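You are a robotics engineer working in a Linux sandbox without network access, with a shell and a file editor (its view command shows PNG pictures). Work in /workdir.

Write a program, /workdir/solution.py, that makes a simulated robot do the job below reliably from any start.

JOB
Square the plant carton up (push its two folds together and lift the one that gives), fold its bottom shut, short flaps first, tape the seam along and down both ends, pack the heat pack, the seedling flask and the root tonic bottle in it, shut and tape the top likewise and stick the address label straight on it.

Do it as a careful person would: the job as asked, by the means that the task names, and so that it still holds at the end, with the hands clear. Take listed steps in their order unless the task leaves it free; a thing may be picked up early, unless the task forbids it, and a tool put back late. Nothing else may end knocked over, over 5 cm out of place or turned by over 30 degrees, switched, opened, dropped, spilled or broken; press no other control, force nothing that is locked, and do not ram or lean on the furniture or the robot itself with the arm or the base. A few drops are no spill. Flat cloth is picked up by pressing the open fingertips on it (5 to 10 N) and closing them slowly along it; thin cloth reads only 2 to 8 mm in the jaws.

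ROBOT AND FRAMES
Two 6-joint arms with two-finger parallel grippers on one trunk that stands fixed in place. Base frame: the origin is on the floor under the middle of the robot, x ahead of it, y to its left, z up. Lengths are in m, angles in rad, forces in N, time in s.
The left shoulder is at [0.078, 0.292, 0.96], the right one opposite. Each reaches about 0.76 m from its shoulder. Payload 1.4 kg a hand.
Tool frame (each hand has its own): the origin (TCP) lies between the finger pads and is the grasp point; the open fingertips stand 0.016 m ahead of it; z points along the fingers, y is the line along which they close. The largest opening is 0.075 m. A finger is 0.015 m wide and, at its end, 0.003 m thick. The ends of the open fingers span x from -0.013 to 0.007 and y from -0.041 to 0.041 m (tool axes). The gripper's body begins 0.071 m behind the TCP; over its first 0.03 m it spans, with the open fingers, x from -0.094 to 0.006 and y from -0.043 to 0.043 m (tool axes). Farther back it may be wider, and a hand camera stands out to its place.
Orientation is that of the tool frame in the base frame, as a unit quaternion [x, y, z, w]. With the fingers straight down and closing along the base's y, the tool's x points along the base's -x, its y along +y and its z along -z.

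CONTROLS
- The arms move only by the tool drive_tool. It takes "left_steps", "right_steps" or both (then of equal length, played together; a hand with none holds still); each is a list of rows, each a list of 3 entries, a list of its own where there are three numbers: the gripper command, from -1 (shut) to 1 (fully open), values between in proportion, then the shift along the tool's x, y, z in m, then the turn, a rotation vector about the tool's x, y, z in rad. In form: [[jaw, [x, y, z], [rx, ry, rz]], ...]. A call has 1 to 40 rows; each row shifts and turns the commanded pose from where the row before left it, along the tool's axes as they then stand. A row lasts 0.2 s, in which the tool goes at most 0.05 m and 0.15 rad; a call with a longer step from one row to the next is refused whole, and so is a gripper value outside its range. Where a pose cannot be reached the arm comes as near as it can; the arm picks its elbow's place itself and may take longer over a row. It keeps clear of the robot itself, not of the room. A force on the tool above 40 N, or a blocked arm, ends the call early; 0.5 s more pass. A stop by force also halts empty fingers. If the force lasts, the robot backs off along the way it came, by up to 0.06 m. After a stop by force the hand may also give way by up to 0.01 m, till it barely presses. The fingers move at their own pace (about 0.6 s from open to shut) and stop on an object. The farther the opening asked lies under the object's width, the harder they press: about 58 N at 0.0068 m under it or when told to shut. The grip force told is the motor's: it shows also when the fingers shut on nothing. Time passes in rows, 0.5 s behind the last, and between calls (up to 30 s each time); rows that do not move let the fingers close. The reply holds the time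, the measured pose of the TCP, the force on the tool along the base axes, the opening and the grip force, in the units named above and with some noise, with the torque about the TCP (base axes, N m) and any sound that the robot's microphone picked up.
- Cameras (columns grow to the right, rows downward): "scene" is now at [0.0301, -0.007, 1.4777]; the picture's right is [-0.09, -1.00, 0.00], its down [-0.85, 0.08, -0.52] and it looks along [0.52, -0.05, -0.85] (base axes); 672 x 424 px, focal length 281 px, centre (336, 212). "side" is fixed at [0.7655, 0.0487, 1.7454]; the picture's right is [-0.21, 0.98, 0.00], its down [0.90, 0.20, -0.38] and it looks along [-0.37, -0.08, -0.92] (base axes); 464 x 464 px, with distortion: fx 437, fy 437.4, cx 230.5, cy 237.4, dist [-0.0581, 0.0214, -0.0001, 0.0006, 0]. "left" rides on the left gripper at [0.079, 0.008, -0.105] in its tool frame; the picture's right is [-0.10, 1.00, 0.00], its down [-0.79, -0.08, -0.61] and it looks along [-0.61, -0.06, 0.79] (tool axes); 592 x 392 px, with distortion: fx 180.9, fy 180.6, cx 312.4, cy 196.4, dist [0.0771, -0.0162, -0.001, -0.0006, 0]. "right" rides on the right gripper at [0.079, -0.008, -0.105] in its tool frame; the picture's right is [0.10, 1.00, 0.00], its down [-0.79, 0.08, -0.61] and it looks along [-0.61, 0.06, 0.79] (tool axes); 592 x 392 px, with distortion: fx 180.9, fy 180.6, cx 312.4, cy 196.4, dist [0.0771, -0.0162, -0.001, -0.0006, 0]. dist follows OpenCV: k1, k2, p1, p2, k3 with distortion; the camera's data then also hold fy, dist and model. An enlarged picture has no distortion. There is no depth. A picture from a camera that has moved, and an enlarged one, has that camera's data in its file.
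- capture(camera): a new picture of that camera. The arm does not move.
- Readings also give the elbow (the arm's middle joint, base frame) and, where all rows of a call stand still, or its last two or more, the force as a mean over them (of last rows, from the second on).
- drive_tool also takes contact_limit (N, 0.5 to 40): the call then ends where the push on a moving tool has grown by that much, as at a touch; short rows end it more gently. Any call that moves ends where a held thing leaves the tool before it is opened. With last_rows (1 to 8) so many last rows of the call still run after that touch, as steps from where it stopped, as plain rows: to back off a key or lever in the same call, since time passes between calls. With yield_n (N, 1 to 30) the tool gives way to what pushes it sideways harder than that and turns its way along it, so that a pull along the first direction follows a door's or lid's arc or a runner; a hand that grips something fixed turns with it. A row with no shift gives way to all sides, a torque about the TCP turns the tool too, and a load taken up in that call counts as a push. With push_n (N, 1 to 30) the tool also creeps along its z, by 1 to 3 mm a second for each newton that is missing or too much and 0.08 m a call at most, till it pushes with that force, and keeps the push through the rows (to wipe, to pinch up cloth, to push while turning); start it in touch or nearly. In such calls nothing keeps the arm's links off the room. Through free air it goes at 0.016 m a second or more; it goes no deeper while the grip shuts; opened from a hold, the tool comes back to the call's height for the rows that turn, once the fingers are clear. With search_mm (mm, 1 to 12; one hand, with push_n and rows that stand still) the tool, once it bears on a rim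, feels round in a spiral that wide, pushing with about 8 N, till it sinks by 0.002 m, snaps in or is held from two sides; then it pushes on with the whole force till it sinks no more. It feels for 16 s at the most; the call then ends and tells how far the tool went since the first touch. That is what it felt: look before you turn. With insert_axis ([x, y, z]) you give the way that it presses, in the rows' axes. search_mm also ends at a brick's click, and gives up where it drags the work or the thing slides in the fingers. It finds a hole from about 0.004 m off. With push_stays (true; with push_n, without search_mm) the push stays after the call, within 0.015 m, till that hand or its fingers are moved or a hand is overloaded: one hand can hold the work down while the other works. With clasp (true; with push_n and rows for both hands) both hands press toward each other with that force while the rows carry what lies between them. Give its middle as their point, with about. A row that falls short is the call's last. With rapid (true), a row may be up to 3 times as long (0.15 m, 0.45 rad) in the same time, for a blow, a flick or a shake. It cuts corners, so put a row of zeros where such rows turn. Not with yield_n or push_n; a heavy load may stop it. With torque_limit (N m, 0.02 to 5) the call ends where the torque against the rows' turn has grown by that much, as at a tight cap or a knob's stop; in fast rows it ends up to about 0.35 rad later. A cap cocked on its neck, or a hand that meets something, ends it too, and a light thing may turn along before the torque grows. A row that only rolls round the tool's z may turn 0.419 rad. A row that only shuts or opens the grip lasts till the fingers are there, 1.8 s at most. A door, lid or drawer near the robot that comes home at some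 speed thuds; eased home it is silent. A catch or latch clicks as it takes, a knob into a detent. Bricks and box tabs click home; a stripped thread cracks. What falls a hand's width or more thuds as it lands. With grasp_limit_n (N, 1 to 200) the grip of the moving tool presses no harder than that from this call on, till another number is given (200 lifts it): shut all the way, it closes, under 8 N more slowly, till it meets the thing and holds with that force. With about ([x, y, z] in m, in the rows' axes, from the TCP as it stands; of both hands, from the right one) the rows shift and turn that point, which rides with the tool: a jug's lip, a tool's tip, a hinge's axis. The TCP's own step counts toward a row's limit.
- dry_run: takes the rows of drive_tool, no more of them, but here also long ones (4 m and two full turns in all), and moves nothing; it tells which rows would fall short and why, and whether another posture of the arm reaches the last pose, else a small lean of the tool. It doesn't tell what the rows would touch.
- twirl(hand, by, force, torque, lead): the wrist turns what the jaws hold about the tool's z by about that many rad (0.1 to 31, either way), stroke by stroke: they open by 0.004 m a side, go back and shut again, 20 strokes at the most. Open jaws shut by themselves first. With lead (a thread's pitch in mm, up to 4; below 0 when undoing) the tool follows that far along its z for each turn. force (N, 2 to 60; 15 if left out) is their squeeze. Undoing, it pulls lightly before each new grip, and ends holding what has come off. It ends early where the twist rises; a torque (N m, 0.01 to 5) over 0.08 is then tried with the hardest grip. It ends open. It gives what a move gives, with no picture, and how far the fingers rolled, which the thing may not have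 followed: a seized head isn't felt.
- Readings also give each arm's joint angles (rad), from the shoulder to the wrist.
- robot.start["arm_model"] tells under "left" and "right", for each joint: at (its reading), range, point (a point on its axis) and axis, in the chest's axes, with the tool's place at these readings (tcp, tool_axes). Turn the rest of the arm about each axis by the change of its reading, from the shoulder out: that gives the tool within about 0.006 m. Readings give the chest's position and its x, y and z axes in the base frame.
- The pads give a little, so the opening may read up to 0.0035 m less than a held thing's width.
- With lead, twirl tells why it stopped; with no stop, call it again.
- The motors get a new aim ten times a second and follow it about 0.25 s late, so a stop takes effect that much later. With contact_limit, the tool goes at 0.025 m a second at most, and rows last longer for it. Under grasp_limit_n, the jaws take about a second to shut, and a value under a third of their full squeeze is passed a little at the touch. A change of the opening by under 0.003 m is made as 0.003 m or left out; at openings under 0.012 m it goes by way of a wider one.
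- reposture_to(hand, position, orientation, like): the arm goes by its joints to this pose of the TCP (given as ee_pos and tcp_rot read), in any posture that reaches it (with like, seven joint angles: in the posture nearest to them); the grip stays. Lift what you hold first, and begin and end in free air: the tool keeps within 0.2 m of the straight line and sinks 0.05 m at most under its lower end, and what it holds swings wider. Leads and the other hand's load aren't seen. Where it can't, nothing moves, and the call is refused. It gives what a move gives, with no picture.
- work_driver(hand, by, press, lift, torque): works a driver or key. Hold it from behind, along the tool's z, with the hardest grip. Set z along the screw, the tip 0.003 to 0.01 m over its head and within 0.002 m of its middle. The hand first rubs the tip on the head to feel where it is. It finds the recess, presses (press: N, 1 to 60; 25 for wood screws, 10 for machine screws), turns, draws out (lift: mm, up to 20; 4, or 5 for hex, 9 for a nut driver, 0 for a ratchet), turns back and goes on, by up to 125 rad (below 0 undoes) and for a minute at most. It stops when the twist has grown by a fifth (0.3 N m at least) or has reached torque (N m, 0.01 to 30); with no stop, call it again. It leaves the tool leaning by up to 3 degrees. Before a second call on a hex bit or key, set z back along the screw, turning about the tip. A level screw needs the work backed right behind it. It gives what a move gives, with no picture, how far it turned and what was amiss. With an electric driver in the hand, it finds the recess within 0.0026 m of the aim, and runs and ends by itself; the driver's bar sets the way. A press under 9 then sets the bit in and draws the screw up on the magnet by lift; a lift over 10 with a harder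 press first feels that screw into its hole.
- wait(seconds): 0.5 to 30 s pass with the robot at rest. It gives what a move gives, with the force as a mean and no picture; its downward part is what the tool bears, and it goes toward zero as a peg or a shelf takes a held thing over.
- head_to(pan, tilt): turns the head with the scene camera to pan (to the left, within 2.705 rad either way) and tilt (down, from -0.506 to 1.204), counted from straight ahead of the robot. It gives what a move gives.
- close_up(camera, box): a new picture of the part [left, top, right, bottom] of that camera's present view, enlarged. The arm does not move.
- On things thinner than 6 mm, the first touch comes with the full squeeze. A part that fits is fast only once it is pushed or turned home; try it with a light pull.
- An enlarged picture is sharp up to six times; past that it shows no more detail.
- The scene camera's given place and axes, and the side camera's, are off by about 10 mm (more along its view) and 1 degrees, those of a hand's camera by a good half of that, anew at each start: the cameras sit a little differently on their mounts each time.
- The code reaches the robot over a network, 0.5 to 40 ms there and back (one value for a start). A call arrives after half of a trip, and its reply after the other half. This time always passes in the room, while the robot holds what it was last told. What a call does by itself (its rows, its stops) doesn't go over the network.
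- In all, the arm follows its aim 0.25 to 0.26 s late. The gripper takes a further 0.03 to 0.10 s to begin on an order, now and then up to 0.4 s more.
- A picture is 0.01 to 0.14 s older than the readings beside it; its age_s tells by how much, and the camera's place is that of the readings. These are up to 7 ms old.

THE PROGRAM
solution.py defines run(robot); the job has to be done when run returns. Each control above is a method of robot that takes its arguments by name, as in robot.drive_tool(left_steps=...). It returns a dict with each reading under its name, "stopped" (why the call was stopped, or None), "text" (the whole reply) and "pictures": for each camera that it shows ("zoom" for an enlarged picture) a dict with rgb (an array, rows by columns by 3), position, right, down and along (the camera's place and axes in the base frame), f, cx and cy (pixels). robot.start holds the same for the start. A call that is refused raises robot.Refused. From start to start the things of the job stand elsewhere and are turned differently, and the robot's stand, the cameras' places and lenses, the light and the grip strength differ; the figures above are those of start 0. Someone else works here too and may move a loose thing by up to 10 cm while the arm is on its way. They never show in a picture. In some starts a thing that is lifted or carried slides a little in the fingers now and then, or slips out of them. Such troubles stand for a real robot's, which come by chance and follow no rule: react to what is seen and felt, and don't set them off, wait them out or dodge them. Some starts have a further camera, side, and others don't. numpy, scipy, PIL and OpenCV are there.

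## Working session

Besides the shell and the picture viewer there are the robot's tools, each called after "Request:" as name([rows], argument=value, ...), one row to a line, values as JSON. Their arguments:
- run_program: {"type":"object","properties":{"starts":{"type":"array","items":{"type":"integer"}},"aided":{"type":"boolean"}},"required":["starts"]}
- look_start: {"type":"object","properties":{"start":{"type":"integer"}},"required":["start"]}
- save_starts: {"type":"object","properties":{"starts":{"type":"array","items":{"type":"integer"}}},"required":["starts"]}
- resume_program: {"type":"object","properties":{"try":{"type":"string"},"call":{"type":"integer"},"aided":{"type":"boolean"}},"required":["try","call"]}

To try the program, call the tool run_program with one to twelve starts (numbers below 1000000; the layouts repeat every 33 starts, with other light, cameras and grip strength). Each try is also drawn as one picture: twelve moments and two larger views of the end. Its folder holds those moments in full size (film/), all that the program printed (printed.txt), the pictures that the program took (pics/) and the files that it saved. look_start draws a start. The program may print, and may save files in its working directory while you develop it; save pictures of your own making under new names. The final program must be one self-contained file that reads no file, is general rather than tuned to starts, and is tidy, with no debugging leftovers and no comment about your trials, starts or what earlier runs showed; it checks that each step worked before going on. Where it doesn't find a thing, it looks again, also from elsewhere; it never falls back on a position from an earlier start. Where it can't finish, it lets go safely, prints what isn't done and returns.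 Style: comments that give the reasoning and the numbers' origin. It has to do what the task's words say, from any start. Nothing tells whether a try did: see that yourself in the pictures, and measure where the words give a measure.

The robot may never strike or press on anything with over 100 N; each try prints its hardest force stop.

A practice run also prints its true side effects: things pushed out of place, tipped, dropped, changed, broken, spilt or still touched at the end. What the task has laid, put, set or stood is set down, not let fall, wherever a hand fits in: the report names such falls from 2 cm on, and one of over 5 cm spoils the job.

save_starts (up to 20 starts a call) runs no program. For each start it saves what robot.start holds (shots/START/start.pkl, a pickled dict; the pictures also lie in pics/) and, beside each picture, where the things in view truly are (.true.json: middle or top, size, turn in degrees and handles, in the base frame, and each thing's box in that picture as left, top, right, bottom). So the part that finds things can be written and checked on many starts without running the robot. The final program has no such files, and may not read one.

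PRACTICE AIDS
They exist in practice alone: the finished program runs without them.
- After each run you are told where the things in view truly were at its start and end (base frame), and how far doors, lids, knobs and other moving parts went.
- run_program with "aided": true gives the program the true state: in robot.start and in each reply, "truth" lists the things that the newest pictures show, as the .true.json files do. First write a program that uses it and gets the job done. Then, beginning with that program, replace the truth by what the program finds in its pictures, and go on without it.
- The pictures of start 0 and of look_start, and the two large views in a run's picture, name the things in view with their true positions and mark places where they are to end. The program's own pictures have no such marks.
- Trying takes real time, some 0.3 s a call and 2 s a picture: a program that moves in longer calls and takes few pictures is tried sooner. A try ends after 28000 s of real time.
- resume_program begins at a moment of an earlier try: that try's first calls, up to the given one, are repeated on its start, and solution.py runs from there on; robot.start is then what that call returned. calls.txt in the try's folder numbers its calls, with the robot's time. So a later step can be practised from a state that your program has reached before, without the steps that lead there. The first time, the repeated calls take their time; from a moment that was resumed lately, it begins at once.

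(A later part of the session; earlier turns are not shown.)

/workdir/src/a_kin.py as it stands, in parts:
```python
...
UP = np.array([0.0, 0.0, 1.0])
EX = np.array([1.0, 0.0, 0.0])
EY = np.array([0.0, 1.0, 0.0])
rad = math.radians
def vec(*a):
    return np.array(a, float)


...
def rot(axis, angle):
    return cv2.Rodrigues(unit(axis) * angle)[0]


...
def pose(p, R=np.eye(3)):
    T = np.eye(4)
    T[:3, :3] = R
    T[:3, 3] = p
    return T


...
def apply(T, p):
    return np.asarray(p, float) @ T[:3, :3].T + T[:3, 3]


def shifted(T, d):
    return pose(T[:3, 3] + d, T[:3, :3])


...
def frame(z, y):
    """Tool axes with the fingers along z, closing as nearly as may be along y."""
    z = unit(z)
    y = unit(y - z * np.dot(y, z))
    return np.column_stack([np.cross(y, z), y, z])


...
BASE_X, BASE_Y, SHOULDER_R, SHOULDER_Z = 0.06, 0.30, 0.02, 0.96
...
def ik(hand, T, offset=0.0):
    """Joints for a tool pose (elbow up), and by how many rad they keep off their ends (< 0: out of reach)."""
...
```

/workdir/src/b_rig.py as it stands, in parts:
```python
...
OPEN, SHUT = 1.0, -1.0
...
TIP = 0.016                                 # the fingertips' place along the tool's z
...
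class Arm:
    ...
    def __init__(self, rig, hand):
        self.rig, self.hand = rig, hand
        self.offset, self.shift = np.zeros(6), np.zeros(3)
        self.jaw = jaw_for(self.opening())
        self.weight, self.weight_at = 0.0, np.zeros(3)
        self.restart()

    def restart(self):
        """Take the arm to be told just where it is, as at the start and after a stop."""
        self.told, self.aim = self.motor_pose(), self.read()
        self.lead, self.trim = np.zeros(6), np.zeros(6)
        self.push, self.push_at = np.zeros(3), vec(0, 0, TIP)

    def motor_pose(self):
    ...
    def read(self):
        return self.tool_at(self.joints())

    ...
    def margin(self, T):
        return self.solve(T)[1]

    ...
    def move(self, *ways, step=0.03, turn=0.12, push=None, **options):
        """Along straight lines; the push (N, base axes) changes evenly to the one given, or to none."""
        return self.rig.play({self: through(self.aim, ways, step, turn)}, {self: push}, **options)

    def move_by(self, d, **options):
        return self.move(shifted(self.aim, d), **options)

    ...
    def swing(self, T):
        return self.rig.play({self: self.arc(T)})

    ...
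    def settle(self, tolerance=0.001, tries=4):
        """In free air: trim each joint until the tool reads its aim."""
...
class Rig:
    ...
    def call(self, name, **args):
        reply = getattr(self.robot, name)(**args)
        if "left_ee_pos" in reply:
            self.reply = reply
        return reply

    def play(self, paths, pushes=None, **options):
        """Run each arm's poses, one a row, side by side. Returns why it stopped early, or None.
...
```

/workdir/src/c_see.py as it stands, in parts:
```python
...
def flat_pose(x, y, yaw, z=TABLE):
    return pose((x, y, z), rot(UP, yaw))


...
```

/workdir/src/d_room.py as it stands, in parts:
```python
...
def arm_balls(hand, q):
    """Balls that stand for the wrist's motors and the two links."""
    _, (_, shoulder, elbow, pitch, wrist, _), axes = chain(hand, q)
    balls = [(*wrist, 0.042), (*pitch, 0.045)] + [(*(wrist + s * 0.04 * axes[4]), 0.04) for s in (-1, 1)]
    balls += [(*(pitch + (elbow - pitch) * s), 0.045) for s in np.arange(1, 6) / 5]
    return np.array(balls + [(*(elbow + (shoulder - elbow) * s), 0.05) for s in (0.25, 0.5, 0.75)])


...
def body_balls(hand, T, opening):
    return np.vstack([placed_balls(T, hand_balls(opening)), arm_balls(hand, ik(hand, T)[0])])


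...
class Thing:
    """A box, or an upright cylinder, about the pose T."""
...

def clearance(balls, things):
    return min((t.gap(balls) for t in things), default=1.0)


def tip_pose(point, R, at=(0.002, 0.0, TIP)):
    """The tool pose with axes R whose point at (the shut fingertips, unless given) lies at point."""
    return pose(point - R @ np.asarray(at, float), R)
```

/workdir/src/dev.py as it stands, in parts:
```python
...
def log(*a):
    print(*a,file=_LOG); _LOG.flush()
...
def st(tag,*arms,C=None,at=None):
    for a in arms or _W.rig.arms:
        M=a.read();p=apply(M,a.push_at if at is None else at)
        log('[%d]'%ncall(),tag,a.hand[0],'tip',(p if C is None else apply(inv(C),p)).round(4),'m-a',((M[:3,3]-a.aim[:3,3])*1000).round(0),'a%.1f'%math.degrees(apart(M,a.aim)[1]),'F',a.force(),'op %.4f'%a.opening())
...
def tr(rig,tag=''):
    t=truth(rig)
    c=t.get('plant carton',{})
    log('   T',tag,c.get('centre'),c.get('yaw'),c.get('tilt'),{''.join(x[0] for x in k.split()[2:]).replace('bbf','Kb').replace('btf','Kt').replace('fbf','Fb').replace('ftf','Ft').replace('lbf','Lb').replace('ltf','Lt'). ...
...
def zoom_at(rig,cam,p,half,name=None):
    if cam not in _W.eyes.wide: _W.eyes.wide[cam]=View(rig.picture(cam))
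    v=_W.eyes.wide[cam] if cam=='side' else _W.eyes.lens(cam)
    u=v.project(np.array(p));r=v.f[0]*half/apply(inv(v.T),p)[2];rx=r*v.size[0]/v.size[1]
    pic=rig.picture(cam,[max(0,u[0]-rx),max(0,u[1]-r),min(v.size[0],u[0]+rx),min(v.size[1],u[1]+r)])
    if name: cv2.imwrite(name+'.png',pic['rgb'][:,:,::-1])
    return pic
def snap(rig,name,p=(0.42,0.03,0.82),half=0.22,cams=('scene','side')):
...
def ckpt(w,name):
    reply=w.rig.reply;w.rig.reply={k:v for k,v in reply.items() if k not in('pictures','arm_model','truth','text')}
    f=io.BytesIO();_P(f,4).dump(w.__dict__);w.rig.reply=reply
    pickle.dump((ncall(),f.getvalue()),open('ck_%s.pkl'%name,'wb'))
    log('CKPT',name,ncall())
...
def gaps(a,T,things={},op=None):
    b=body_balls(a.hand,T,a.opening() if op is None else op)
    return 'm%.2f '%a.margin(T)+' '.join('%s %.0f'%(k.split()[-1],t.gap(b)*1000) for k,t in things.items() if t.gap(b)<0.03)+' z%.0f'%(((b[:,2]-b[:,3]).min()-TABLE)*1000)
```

```bash
cd /workdir && python3 - <<'E'
s=open('src/d_room.py').read()
s=s.replace("[(*(wrist + s * 0.04 * axes[4]), 0.04) for s in (-1, 1)]","[(*(wrist + 0.04 * axes[4]), 0.04)]")
s=s.replace('''def clearance(''','''# The robot's own platform, head pole and arm columns, fitted to what dry_run refuses.
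OWN_BODY = [Thing(pose((0.0, 0.0, 0.75)), (0.16, 0.48, 0.10)), Thing(pose((0.0, 0.0, 1.1)), (0.045, 0.045, 0.5), True)]
OWN_COLUMNS = [Thing(pose((BASE_X, s * BASE_Y, 0.9)), (0.045, 0.045, 0.13), True) for s in (1, -1)]


def own_gap(balls):
    return min(clearance(balls, OWN_BODY), clearance(balls[:-4], OWN_COLUMNS))      # the last balls are the upper arm


def clearance(''')
open('src/d_room.py','w').write(s)
s=open('src/dev.py').read()
s=s.replace("return 'm%.2f '%a.margin(T)","return 'm%.2f own%.0f '%(a.margin(T),own_gap(b)*1000)")
open('src/dev.py','w').write(s)
E
cat > exp/e14.py <<'E'
def main(w):
    rig,eyes=w.rig,w.eyes
    C=flat_pose(*w.flat);Y=C[:3,1];X=C[:3,0];L,R=rig.arms
    L.jaw=R.jaw=OPEN
    RL=C[:3,:3]@rot(UP,0.17)@rot(EY,-rad(45))@frame(-UP,EY); RR=C[:3,:3]@rot(EX,0.33)@rot(EY,-0.2)@frame(-UP,EY)
    R.push_at=padR=vec(0.002,-0.0375,TIP);L.push_at=tip=vec(0.007,-0.039,TIP)
    TL=tip_pose(apply(C,(-0.124,0.0355,0.018)),RL,tip); TR=tip_pose(apply(C,(-0.045,-0.193,0.001)),RR,padR)
    log(gaps(L,TL,op=0.075),'|',gaps(R,TR,op=0.075))
    L.swing(shifted(TL,(0,0,0.05)))
    L.move(TL,step=0.015);L.settle(0.0007);st('above',L,C=C)
    L.move(shifted(TL,-0.0145*UP),step=0.004);st('in',L,C=C)
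    L.move(L.aim,push=-5*UP);st('press',L,C=C)
    zoom_at(rig,'left',apply(TL,tip),0.03,'z1')
    ckpt(w,'slot')
    R.swing(shifted(TR,(0,0,0.08)))
    R.move(shifted(TR,0.01*UP),step=0.02);R.settle();R.move(TR,step=0.005); st('down',R,C=C)
    R1=tip_pose(apply(C,(-0.045,-0.182,0.001)),RR,padR)
    def arcp(th): return shifted(R1,0.15*(1-math.cos(th))*Y+(0.15*math.sin(th))*UP)
    H=4*Y-1.3*X
    R.move(arcp(0),step=0.003);R.move(R.aim,push=H);st('touch',C=C)
    for a,b in ((0,4),(4,8),(8,14),(14,20)):
        rig.play({R:[arcp(rad(t)) for t in np.arange(a+1,b+1,1)]},{R:H+1.5*UP}); st('arc%d'%b,C=C); snap(rig,'arc%d'%b,cams=('scene','left')); tr(rig)
    ckpt(w,'sq')
    R.move_by(vec(0,-0.03,0.0),step=0.01); snap(rig,'rel',cams=('scene','left')); tr(rig)
    L.move_by(-0.03*X,step=0.01);snap(rig,'rel1',cams=('scene','left')); tr(rig)
    rig.call('wait',seconds=10); snap(rig,'rel2',cams=('scene','left')); tr(rig)
E
./mk exp/e14.py 17 cal
```

```text
resume try runs/017_start17 call 45
```

Request:
resume_program(try="runs/017_start17", call=45, aided=true)

```text
start 17: the program ran to its end; ended at 111 s after 39 calls; force stops 0; side effects: mo carton left bottom is still touched; mo carton front bottom is still touched; picture: runs/019_start17/film.png
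truly, at the start (base frame, m): plant carton middle [0.467, 0.049, 0.742], turned -86.0 degrees; heat pack middle [0.593, 0.217, 0.751], turned 60.0 degrees; plant carton inside top [0.418, 0.046, 0.818], turned -86.0 degrees; seedling flask middle [0.442, 0.234, 0.779], turned 173.0 degrees; root tonic bottle middle [0.711, 0.214, 0.781], turned 143.0 degrees; address label middle [0.585, -0.263, 0.815], turned -128.0 degrees; plant carton back bottom flap middle [0.383, -0.106, 0.751], turned to 0.0 degrees (shut 90.0, open 0.0); plant carton front bottom flap middle [0.374, 0.044, 0.742], turned to 0.0 degrees (shut 90.0, open 0.0); plant carton left bottom flap middle [0.375, 0.079, 0.748], turned to 0.0 degrees (shut 90.0, open 0.0); plant carton back wall middle [0.477, -0.1, 0.751], turned to 178.0 degrees (shut 90.0, open 0.0); plant carton left wall middle [0.465, 0.085, 0.748], turned to 2.0 degrees (shut 90.0, open 0.0); plant carton back top flap middle [0.57, -0.094, 0.751], turned to 0.0 degrees (shut 90.0, open 0.0); plant carton front top flap middle [0.561, 0.055, 0.742], turned to 0.0 degrees (shut 90.0, open 0.0); plant carton left top flap middle [0.555, 0.09, 0.748], turned to 0.0 degrees (shut 90.0, open 0.0); green tape gun middle [0.517, 0.37, 0.769], turned 1.0 degrees
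truly, at the end (base frame, m): plant carton middle [0.468, 0.056, 0.752], turned -85.0 degrees; heat pack middle [0.593, 0.217, 0.751], turned 60.0 degrees; plant carton inside top [0.412, 0.05, 0.824], turned -85.0 degrees; seedling flask middle [0.442, 0.234, 0.779], turned 173.0 degrees; root tonic bottle middle [0.711, 0.214, 0.781], turned 143.0 degrees; address label middle [0.585, -0.263, 0.815], turned -128.0 degrees; plant carton front bottom flap middle [0.374, 0.047, 0.745], turned to 0.4 degrees (shut 90.0, open 0.0); plant carton left bottom flap middle [0.375, 0.082, 0.751], turned to 0.0 degrees (shut 90.0, open 0.0); plant carton right bottom flap middle [0.395, -0.137, 0.747], turned to 0.0 degrees (shut 90.0, open 0.0); plant carton right wall middle [0.484, -0.129, 0.754], turned to 2.0 degrees (shut 90.0, open 0.0); plant carton back bottom flap middle [0.388, -0.102, 0.753], turned to 0.4 degrees (shut 90.0, open 0.0); plant carton back wall middle [0.481, -0.094, 0.761], turned to 178.0 degrees (shut 90.0, open 0.0); plant carton left wall middle [0.464, 0.09, 0.758], turned to 2.0 degrees (shut 90.0, open 0.0); plant carton back top flap middle [0.574, -0.085, 0.769], turned to 0.0 degrees (shut 90.0, open 0.0); label feeder middle [0.605, -0.279, 0.777], turned -128.0 degrees; plant carton left top flap middle [0.553, 0.099, 0.766], turned to -1.2 degrees (shut 90.0, open 0.0)
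truly, parts that move: plant carton back bottom flap turns from 90 (shut) to 0 (open) degrees: 0 at the start, 0 to 1.5 on the way, 0.4 at the end; plant carton front bottom flap turns from 90 (shut) to 0 (open) degrees: 0 at the start, 0 to 0.4 on the way, 0.4 at the end; plant carton left bottom flap turns from 90 (shut) to 0 (open) degrees: 0 at the start, 0 to 0.4 on the way, 0 at the end; plant carton back wall turns from 90 (shut) to 0 (open) degrees: 178 at the start, 178 to 178 on the way, 178 at the end; plant carton left wall turns from 90 (shut) to 0 (open) degrees: 2 at the start, 2 to 2 on the way, 2 at the end; plant carton back top flap turns from 90 (shut) to 0 (open) degrees: 0 at the start, 0 to 0 on the way, 0 at the end; plant carton front top flap turns from 90 (shut) to 0 (open) degrees: 0 at the start, 0 to 1.7 on the way, 1.7 at the end; plant carton left top flap turns from 90 (shut) to 0 (open) degrees: 0 at the start, -1.2 to 0 on the way, -1.2 at the end
```

```bash
cd /workdir && R=$(./last) && cat $R/log.txt; ./mont 2 700 $R/z*.png $R/s_*.png
```

```text
m0.83 own16  z17 | m1.13 own111  z-1
[51] above l tip [-0.1233  0.0337  0.0197] m-a [ 1. -2.  1.] a0.6 F [-1.9  5.5  2.6] op 0.0751
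[52] in l tip [-0.1226  0.0336  0.0075] m-a [ 1. -2.  4.] a0.8 F [-0.8  0.2  4.4] op 0.0751
[53] press l tip [-0.124   0.0371  0.0026] m-a [-0.  2. -1.] a0.3 F [-1.  -0.6  6.8] op 0.0748
CKPT slot 54
[61] down r tip [-0.0473 -0.1928  0.0004] m-a [-2.  0. -1.] a0.2 F [-0.6 -0.6  4.2] op 0.0751
[63] touch l tip [-0.1242  0.037   0.0024] m-a [-0.  1. -1.] a0.3 F [-0.2 -0.2  6.6] op 0.0748
[63] touch r tip [-0.0466 -0.1825  0.0013] m-a [-1. -0.  0.] a1.4 F [-0.7 -5.6  4.2] op 0.0751
[64] arc4 l tip [-0.1227  0.0386  0.0029] m-a [ 1.  3. -0.] a0.8 F [-0.5  0.3  7.5] op 0.0748
[64] arc4 r tip [-0.0489 -0.1811  0.0047] m-a [-3.  0. -7.] a1.3 F [ 1.2 -3.7 -6.2] op 0.0751
   T  [0.466, 0.051, 0.743] -86.0 0 {'Kb': 1.3, 'Kt': 0.0, 'bw': 178.0, 'Fb': 0.1, 'Ft': 0.0, 'Lb': 0.2, 'Lt': 0.0, 'lw': 2.0, 'Rb': -0.9}
[67] arc8 l tip [-0.1217  0.0384  0.0036] m-a [2. 3. 0.] a1.1 F [-0.9  0.2  8.5] op 0.0748
[67] arc8 r tip [-0.051  -0.1811  0.013 ] m-a [-5. -1. -9.] a1.6 F [ 0.8 -4.1 -6.5] op 0.0751
   T  [0.465, 0.051, 0.755] -87.0 6 {'Kb': 1.5, 'Kt': 0.0, 'bw': 178.0, 'Fb': 0.2, 'Ft': 0.0, 'Lb': 0.2, 'Lt': 0.0, 'lw': 2.0, 'Rb': -1.0}
[70] arc14 l tip [-0.1228  0.0393  0.0025] m-a [ 1.  4. -1.] a1.1 F [-0.2  0.6  7. ] op 0.0748
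[70] arc14 r tip [-0.0528 -0.1628  0.0372] m-a [-8. 13.  1.] a2.7 F [ 5.3 -0.4 -3.5] op 0.0751
   T  [0.468, 0.056, 0.752] -85.0 5 {'Kb': 0.4, 'Kt': 0.0, 'bw': 178.0, 'Fb': 0.4, 'Ft': 1.7, 'Lb': 0.0, 'Lt': -1.2, 'lw': 2.0, 'Rb': 0.0}
[73] arc20 l tip [-0.1228  0.0394  0.0024] m-a [ 1.  4. -1.] a1.1 F [0.1 0.  6.5] op 0.0751
[73] arc20 r tip [-0.0538 -0.1575  0.0513] m-a [-9. 14.  0.] a2.9 F [-1.8 -0.2 -2.4] op 0.0751
   T  [0.468, 0.056, 0.752] -85.0 5 {'Kb': 0.4, 'Kt': 0.0, 'bw': 178.0, 'Fb': 0.4, 'Ft': 1.7, 'Lb': 0.0, 'Lt': -1.2, 'lw': 2.0, 'Rb': 0.0}
CKPT sq 75
   T  [0.468, 0.056, 0.752] -85.0 5 {'Kb': 0.4, 'Kt': 0.0, 'bw': 178.0, 'Fb': 0.4, 'Ft': 1.7, 'Lb': 0.0, 'Lt': -1.2, 'lw': 2.0, 'Rb': 0.0}
  !! call 79 drive_tool None ["left hand out of reach, approached as far as the arm can: row 1 (row 1: the arm would meet the robot's body; short by 0.005 m and 0.017 rad)"]
   T  [0.468, 0.056, 0.752] -85.0 5 {'Kb': 0.4, 'Kt': 0.0, 'bw': 178.0, 'Fb': 0.4, 'Ft': 1.7, 'Lb': 0.0, 'Lt': -1.2, 'lw': 2.0, 'Rb': 0.0}
   T  [0.468, 0.056, 0.752] -85.0 5 {'Kb': 0.4, 'Kt': 0.0, 'bw': 178.0, 'Fb': 0.4, 'Ft': 1.7, 'Lb': 0.0, 'Lt': -1.2, 'lw': 2.0, 'Rb': 0.0}
```

View /tmp/a.png

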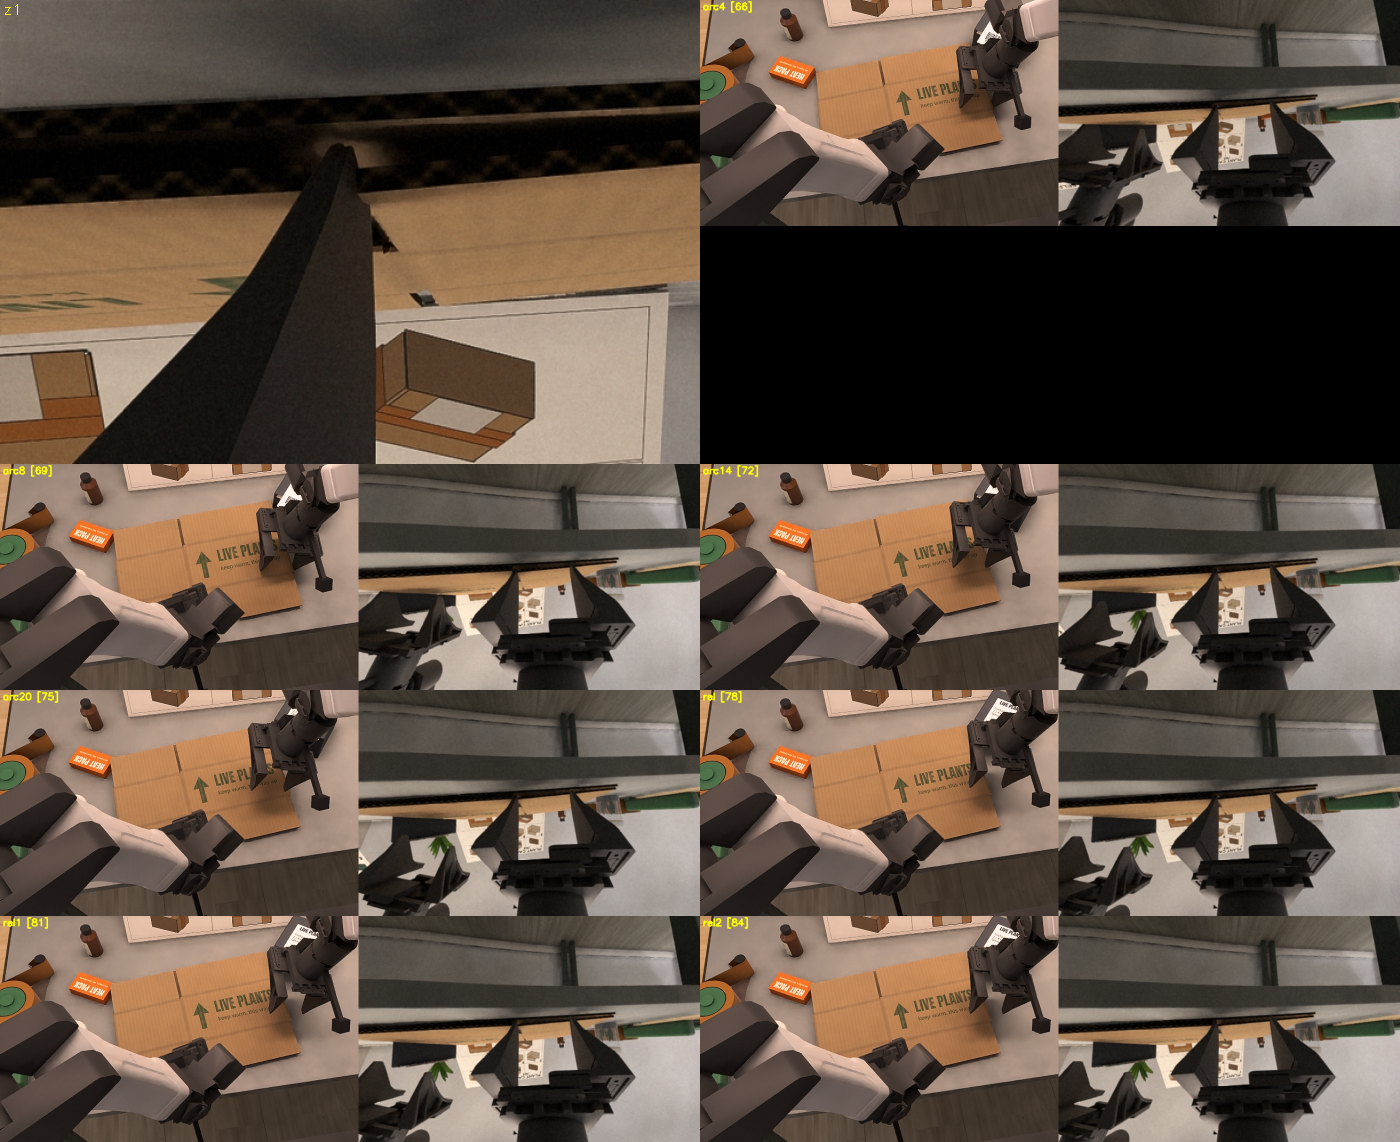

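```bash
cd /workdir && python3 - <<'E'
s=open('src/b_rig.py').read()
s=s.replace('''        self.push, self.push_at = np.zeros(3), vec(0, 0, TIP)
''','''        self.push = np.zeros(3)
''').replace('''        self.weight, self.weight_at = 0.0, np.zeros(3)
''','''        self.weight, self.weight_at = 0.0, np.zeros(3)
        self.push_at = vec(0, 0, TIP)       # where in the tool frame a push acts
''')
open('src/b_rig.py','w').write(s)
E
python3 - <<'E'
exec(open('/workdir/tools.py').read())
tip=vec(0.002,-0.0375,TIP)
for xe in (0.28,0.32,0.35,0.38,0.42):
  for sg in (1,-1):
    out=[]
    for yaw in (0,20,35,50,60):
        best=None
        for p in range(60,19,-5):
            R=rot(UP,-rad(yaw))@rot(EY,rad(p))@frame(EX,sg*UP)
            T=tip_pose(vec(xe-0.01,0,0.746),R,tip*(1,sg,1));b=body_balls('left',T,0.075)
            if ik('left',T)[1]>0.1 and own_gap(b)>0.025: best=p
        out.append(best)
    print(xe,sg,out)
E
```

```text
0.28 1 [55, None, None, None, None]
0.28 -1 [None, None, None, None, None]
0.32 1 [45, 50, 50, 45, 40]
0.32 -1 [None, None, 45, 50, 50]
0.35 1 [40, 40, 40, 35, 35]
0.35 -1 [None, 35, 30, 25, 25]
0.38 1 [30, 35, 35, 30, 30]
0.38 -1 [None, 30, 25, 25, 20]
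0.42 1 [20, 25, 25, 25, 25]
0.42 -1 [None, 25, 25, 20, 20]
```

```bash
cd /workdir; ls; ls exp runs src; wc -l src/*
```

```text
__pycache__
exp
last
mk
mont
pics
runs
shots
solution.py
src
start0
tools.py
exp:
e1.py
e10.py
e11.py
e12.py
e13.py
e14.py
e2.py
e3.py
e4.py
e5.py
e6.py
e7.py
e8.py
e9.py

runs:
003_start0
004_start0
005_start29
006_start29
007_start20
008_start17
008_start29
009_start17
010_start17
011_start17
012_start17
013_start17
014_start17
015_start17
016_start17
016_start20
017_start17
018_start17
019_start17

src:
a_kin.py
b_rig.py
c_see.py
d_room.py
dev.py
e_cal.py
  142 src/a_kin.py
  193 src/b_rig.py
  208 src/c_see.py
   72 src/d_room.py
   92 src/dev.py
  173 src/e_cal.py
  880 total
```

```bash
cd /workdir; cat src/a_kin.py src/b_rig.py
```

```text
import copy
import math
import numpy as np
import cv2
from scipy.optimize import least_squares
from scipy.spatial.transform import Rotation

# ------------------------------------------------------------------ geometry

UP = np.array([0.0, 0.0, 1.0])
EX = np.array([1.0, 0.0, 0.0])
EY = np.array([0.0, 1.0, 0.0])
rad = math.radians


def vec(*a):
    return np.array(a, float)


def unit(v):
    v = np.asarray(v, float)
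    return v / np.linalg.norm(v)


def rot(axis, angle):
    return cv2.Rodrigues(unit(axis) * angle)[0]


def rotvec(R):
    return Rotation.from_matrix(R).as_rotvec()


def wrap(a):
    return (a + math.pi) % (2 * math.pi) - math.pi


def pose(p, R=np.eye(3)):
    T = np.eye(4)
    T[:3, :3] = R
    T[:3, 3] = p
    return T


def inv(T):
    return pose(-T[:3, :3].T @ T[:3, 3], T[:3, :3].T)


def apply(T, p):
    return np.asarray(p, float) @ T[:3, :3].T + T[:3, 3]


def shifted(T, d):
    return pose(T[:3, 3] + d, T[:3, :3])


def turned(T, point, axis, angle):
    """T turned about the line through point along axis."""
    R = rot(axis, angle)
    return pose(point + R @ (T[:3, 3] - point), R @ T[:3, :3])


def frame(z, y):
    """Tool axes with the fingers along z, closing as nearly as may be along y."""
    z = unit(z)
    y = unit(y - z * np.dot(y, z))
    return np.column_stack([np.cross(y, z), y, z])


def blend(A, B, s):
    R = A[:3, :3] @ cv2.Rodrigues(rotvec(A[:3, :3].T @ B[:3, :3]) * s)[0]
    return pose(A[:3, 3] + s * (B[:3, 3] - A[:3, 3]), R)


def apart(A, B):
    """Distance and angle between two poses."""
    return (np.linalg.norm(A[:3, 3] - B[:3, 3]), np.linalg.norm(rotvec(A[:3, :3].T @ B[:3, :3])))


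# ---------------------------------------------------------------- kinematics
# Link lengths and joint ranges are those of robot.start["arm_model"], turned to the zero posture.
# Joints are kept here in one sense for both arms: yaw (to the left), shoulder, elbow, wrist pitch,
# wrist yaw and roll.

SIDE = {"left": 1.0, "right": -1.0}
BASE_X, BASE_Y, SHOULDER_R, SHOULDER_Z = 0.06, 0.30, 0.02, 0.96
UPPER, FORE, FORE_BEND = 0.264, math.hypot(0.245, 0.06), math.atan2(0.06, 0.245)
WRIST, HAND_Z, HAND_X = 0.074, 0.1663, 0.044
Q_LOW = vec(-2.58, -1.536, 0.035, -1.536, -1.536, -2.059)
Q_HIGH = vec(2.58, 2.059, 3.054, 1.536, 1.536, 2.059)
TOOL_AT_ZERO = np.array([[0, 0, 1], [0, 1, 0], [-1, 0, 0]], float)


def joints_of(hand, reading):
    s, r = SIDE[hand], reading
    return vec(-s * r[0], r[1], r[3], r[4], s * (r[5] - math.pi / 2), -s * r[6])


def reading_of(hand, q):
    s = SIDE[hand]
    return [float(v) for v in (-s * q[0], q[1], 0.0, q[2], q[3], s * q[4] + math.pi / 2, -s * q[5])]


def chain(hand, q):
    """Tool pose, and a point and an axis of each joint."""
    R1 = rot(UP, q[0])
    side = R1[:, 1]
    base = vec(BASE_X, SIDE[hand] * BASE_Y, SHOULDER_Z)
    shoulder = base + SHOULDER_R * R1[:, 0]
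    elbow = shoulder + UPPER * (R1 @ vec(math.sin(q[1]), 0, math.cos(q[1])))
    a = q[1] + q[2] - FORE_BEND
    pitch_joint = elbow + FORE * (R1 @ vec(math.sin(a), 0, math.cos(a)))
    R4 = R1 @ rot(EY, q[1] + q[2] + q[3] - math.pi / 2)
    wrist = pitch_joint + WRIST * R4[:, 0]
    R6 = R4 @ rot(UP, q[4]) @ rot(EX, q[5]) @ TOOL_AT_ZERO
    T = pose(wrist + HAND_Z * R6[:, 2] + HAND_X * R6[:, 0], R6)
    return (T, np.array([base, shoulder, elbow, pitch_joint, wrist, wrist]),
            np.array([UP, side, side, side, R4[:, 2], R6[:, 2]]))


def fk(hand, q):
    return chain(hand, q)[0]


def ik(hand, T, offset=0.0):
    """Joints for a tool pose (elbow up), and by how many rad they keep off their ends (< 0: out of reach)."""
    w = T[:3, 3] - HAND_Z * T[:3, 2] - HAND_X * T[:3, 0] - (BASE_X, SIDE[hand] * BASE_Y, SHOULDER_Z)
    yaw = math.atan2(w[1], w[0])
    c, s = math.cos(yaw), math.sin(yaw)
    M = np.array([[c, s, 0], [-s, c, 0], [0, 0, 1]]) @ T[:3, :3] @ TOOL_AT_ZERO.T
    pitch = math.atan2(-M[2, 0], M[0, 0])
    r = math.hypot(w[0], w[1]) - SHOULDER_R - WRIST * math.cos(pitch)
    z = w[2] + WRIST * math.sin(pitch)
    d = math.hypot(r, z)
    bend = math.acos(min(1.0, max(-1.0, (d * d - UPPER ** 2 - FORE ** 2) / (2 * UPPER * FORE))))
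    q2 = math.atan2(r, z) - math.atan2(FORE * math.sin(bend), UPPER + FORE * math.cos(bend))
    q3 = bend + FORE_BEND
    q = vec(yaw, q2, q3, wrap(pitch - q2 - q3 + math.pi / 2), math.asin(min(1.0, max(-1.0, M[1, 0]))),
            math.atan2(-M[1, 2], M[1, 1]))
    margin = min((q - offset - Q_LOW).min(), (Q_HIGH - q + offset).min())
    # A stretched elbow is stiff to steer, so the last centimetres of reach count as a joint's end too.
    return q, min(margin, (UPPER + FORE - 0.004 - d) * 10)


# ------------------------------------------------------------------- motion

HANDS = ("left", "right")
OPEN, SHUT = 1.0, -1.0
MAX_OPENING = 0.075
TIP = 0.016                                 # the fingertips' place along the tool's z
STIFFNESS = vec(80, 80, 80, 12, 12, 12)     # N m per rad: each joint's torque over its lag, from the readings
LAG = vec(0.004, 0.011, 0.009, 0.010, 0.010, 0.008)     # rad by which friction holds each joint back


class Failed(Exception):
    """A step did not work and cannot be put right."""


def jaw_for(width):
    return float(np.clip(2 * width / MAX_OPENING - 1, -1, 1))


def line(A, B, step=0.03, turn=0.12):
    """Poses from A (left out) to B, no more than step (m) and turn (rad) apart."""
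    d, a = apart(A, B)
    n = max(1, math.ceil(max(d / step, a / turn) - 1e-6))
    return [blend(A, B, (i + 1) / n) for i in range(n)]


def through(A, ways, step=0.03, turn=0.12):
    out = []
    for B in ways:
        out += line(A, B, step, turn)
        A = B
    return out


class Arm:
    """One arm, steered by true tool poses in the base frame.

    The motors' readings differ from true poses by the joints' zero offsets and a shift of the whole arm.
    The joints are soft springs with friction, so the command is the aim plus what each joint will lag by:
    its friction, the load's weight and the push that is wanted.
    """

    def __init__(self, rig, hand):
        self.rig, self.hand = rig, hand
        self.offset, self.shift = np.zeros(6), np.zeros(3)
        self.jaw = jaw_for(self.opening())
        self.weight, self.weight_at = 0.0, np.zeros(3)
        self.push_at = vec(0, 0, TIP)       # where in the tool frame a push acts
        self.restart()

    def restart(self):
        """Take the arm to be told just where it is, as at the start and after a stop."""
        self.told, self.aim = self.motor_pose(), self.read()
        self.lead, self.trim = np.zeros(6), np.zeros(6)
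        self.push = np.zeros(3)

    def motor_pose(self):
        reply = self.rig.reply
        return pose(reply[self.hand + "_ee_pos"], Rotation.from_quat(reply[self.hand + "_tcp_rot"]).as_matrix())

    def joints(self):
        return ik(self.hand, self.motor_pose())[0]

    def tool_at(self, q):
        return shifted(fk(self.hand, q + self.offset), self.shift)

    def read(self):
        return self.tool_at(self.joints())

    def solve(self, T):
        """The motors' angles for a true pose, and their margin to the joints' ends."""
        q, margin = ik(self.hand, shifted(T, -self.shift), self.offset)
        return q - self.offset, margin

    def margin(self, T):
        return self.solve(T)[1]

    def set_offset(self, offset, shift):
        q = self.solve(self.aim)[0]
        self.offset, self.shift = offset, shift
        self.aim = self.tool_at(q)

    def opening(self):
        return self.rig.reply[self.hand + "_opening"]

    def force(self):
        return np.array(self.rig.reply[self.hand + "_contact_force"])

    def command(self, T, push):
        """Take T as the next aim; returns the motor pose to ask for."""
        q = self.solve(T)[0]
        change = q - self.solve(self.aim)[0]
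        self.aim = T
        self.lead = np.clip(self.lead + 10 * change, -LAG, LAG)
        self.trim = self.trim * math.exp(-np.linalg.norm(change) / 0.5)     # a trim holds near its posture only
        tool, points, axes = chain(self.hand, q + self.offset)
        moment = (np.cross(apply(tool, self.push_at) - points, push)
                  + np.cross(apply(tool, self.weight_at) - points, self.weight * UP))
        q = q + self.lead + self.trim + np.sum(axes * moment, 1) / STIFFNESS
        return fk(self.hand, np.clip(q, Q_LOW + 0.005, Q_HIGH - 0.005))

    def move(self, *ways, step=0.03, turn=0.12, push=None, **options):
        """Along straight lines; the push (N, base axes) changes evenly to the one given, or to none."""
        return self.rig.play({self: through(self.aim, ways, step, turn)}, {self: push}, **options)

    def move_by(self, d, **options):
        return self.move(shifted(self.aim, d), **options)

    def arc(self, T):
        """The path to T that is straight in the joints; unlike a straight line it never leaves their range."""
        a, b = self.solve(self.aim)[0], self.solve(T)[0]
        fine = [self.tool_at(a + (b - a) * s) for s in np.linspace(0, 1, 21)]
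        worst = np.max([apart(A, B) for A, B in zip(fine, fine[1:])], axis=0)
        n = max(1, math.ceil(20 * max(worst[0] / 0.035, worst[1] / 0.11)))
        return [self.tool_at(a + (b - a) * (i + 1) / n) for i in range(n)]

    def swing(self, T):
        return self.rig.play({self: self.arc(T)})

    def grip(self, jaw, force=None):
        self.jaw = jaw
        options = {} if force is None else {"grasp_limit_n": force}
        self.rig.play({self: [self.aim]}, {self: self.push}, **options)
        return self.opening()

    def settle(self, tolerance=0.001, tries=4):
        """In free air: trim each joint until the tool reads its aim."""
        for _ in range(tries):
            d, a = apart(self.read(), self.aim)
            if d < tolerance and a < 12 * tolerance:
                break
            error = self.solve(self.aim)[0] - self.joints()
            off = np.abs(error) > tolerance * vec(1, 1, 1, 2, 2, 5)
            self.lead = np.where(off, 0.8 * LAG * np.sign(error), self.lead)
            self.trim = np.clip(self.trim + np.where(off, error, 0) * 0.9, -0.1, 0.1)
            self.rig.play({self: [self.aim]}, {self: self.push})


class Rig:
    """The robot with its two arms and its last readings."""

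    def __init__(self, robot):
        self.robot = robot
        self.reply = robot.start
        self.left, self.right = self.arms = [Arm(self, hand) for hand in HANDS]

    def arm(self, hand):
        return self.left if hand == "left" else self.right

    def call(self, name, **args):
        reply = getattr(self.robot, name)(**args)
        if "left_ee_pos" in reply:
            self.reply = reply
        return reply

    def play(self, paths, pushes=None, **options):
        """Run each arm's poses, one a row, side by side. Returns why it stopped early, or None.

        drive_tool's rows count from the commanded pose, which the robot does not tell, so it is tracked here.
        """
        n, commands = max(len(p) for p in paths.values()), {}
        for arm, path in paths.items():
            push = (pushes or {}).get(arm)
            push = np.zeros(3) if push is None else np.asarray(push, float)
            pushed = push if push.ndim == 2 else np.linspace(arm.push, push, n + 1)[1:]
            commands[arm] = [arm.told] + [arm.command(path[min(i, len(path) - 1)], pushed[i]) for i in range(n)]
            arm.push = pushed[-1]
        rows = {arm: [] for arm in paths}
        for i in range(n):
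            parts = max(len(line(c[i], c[i + 1], 0.048, 0.145)) for c in commands.values())
            for arm, c in commands.items():
                D = [inv(blend(c[i], c[i + 1], k / parts)) @ blend(c[i], c[i + 1], (k + 1) / parts) for k in range(parts)]
                rows[arm] += [[arm.jaw, d[:3, 3].tolist(), rotvec(d[:3, :3]).tolist()] for d in D]
                arm.told = c[i + 1]
        for first in range(0, len(rows[arm]), 40):
            reply = self.call("drive_tool", **{a.hand + "_steps": r[first:first + 40] for a, r in rows.items()}, **options)
            why = reply["stopped"] or ("out of reach" if "out of reach" in reply["text"] else None)
            if why:
                for arm in paths:
                    arm.restart()
                return why
        return None

    def move_both(self, left, right, step=0.03, turn=0.12, pushes=(None, None), **options):
        goals = dict(zip(self.arms, (left, right)))
        n = max(len(line(arm.aim, T, step, turn)) for arm, T in goals.items())
        return self.play({arm: [blend(arm.aim, T, (i + 1) / n) for i in range(n)] for arm, T in goals.items()},
                         dict(zip(self.arms, pushes)), **options)

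    def picture(self, camera, box=None):
        if box is None:
            return self.call("capture", camera=camera)["pictures"][camera]
        return self.call("close_up", camera=camera, box=[int(round(v)) for v in box])["pictures"]["zoom"]
```

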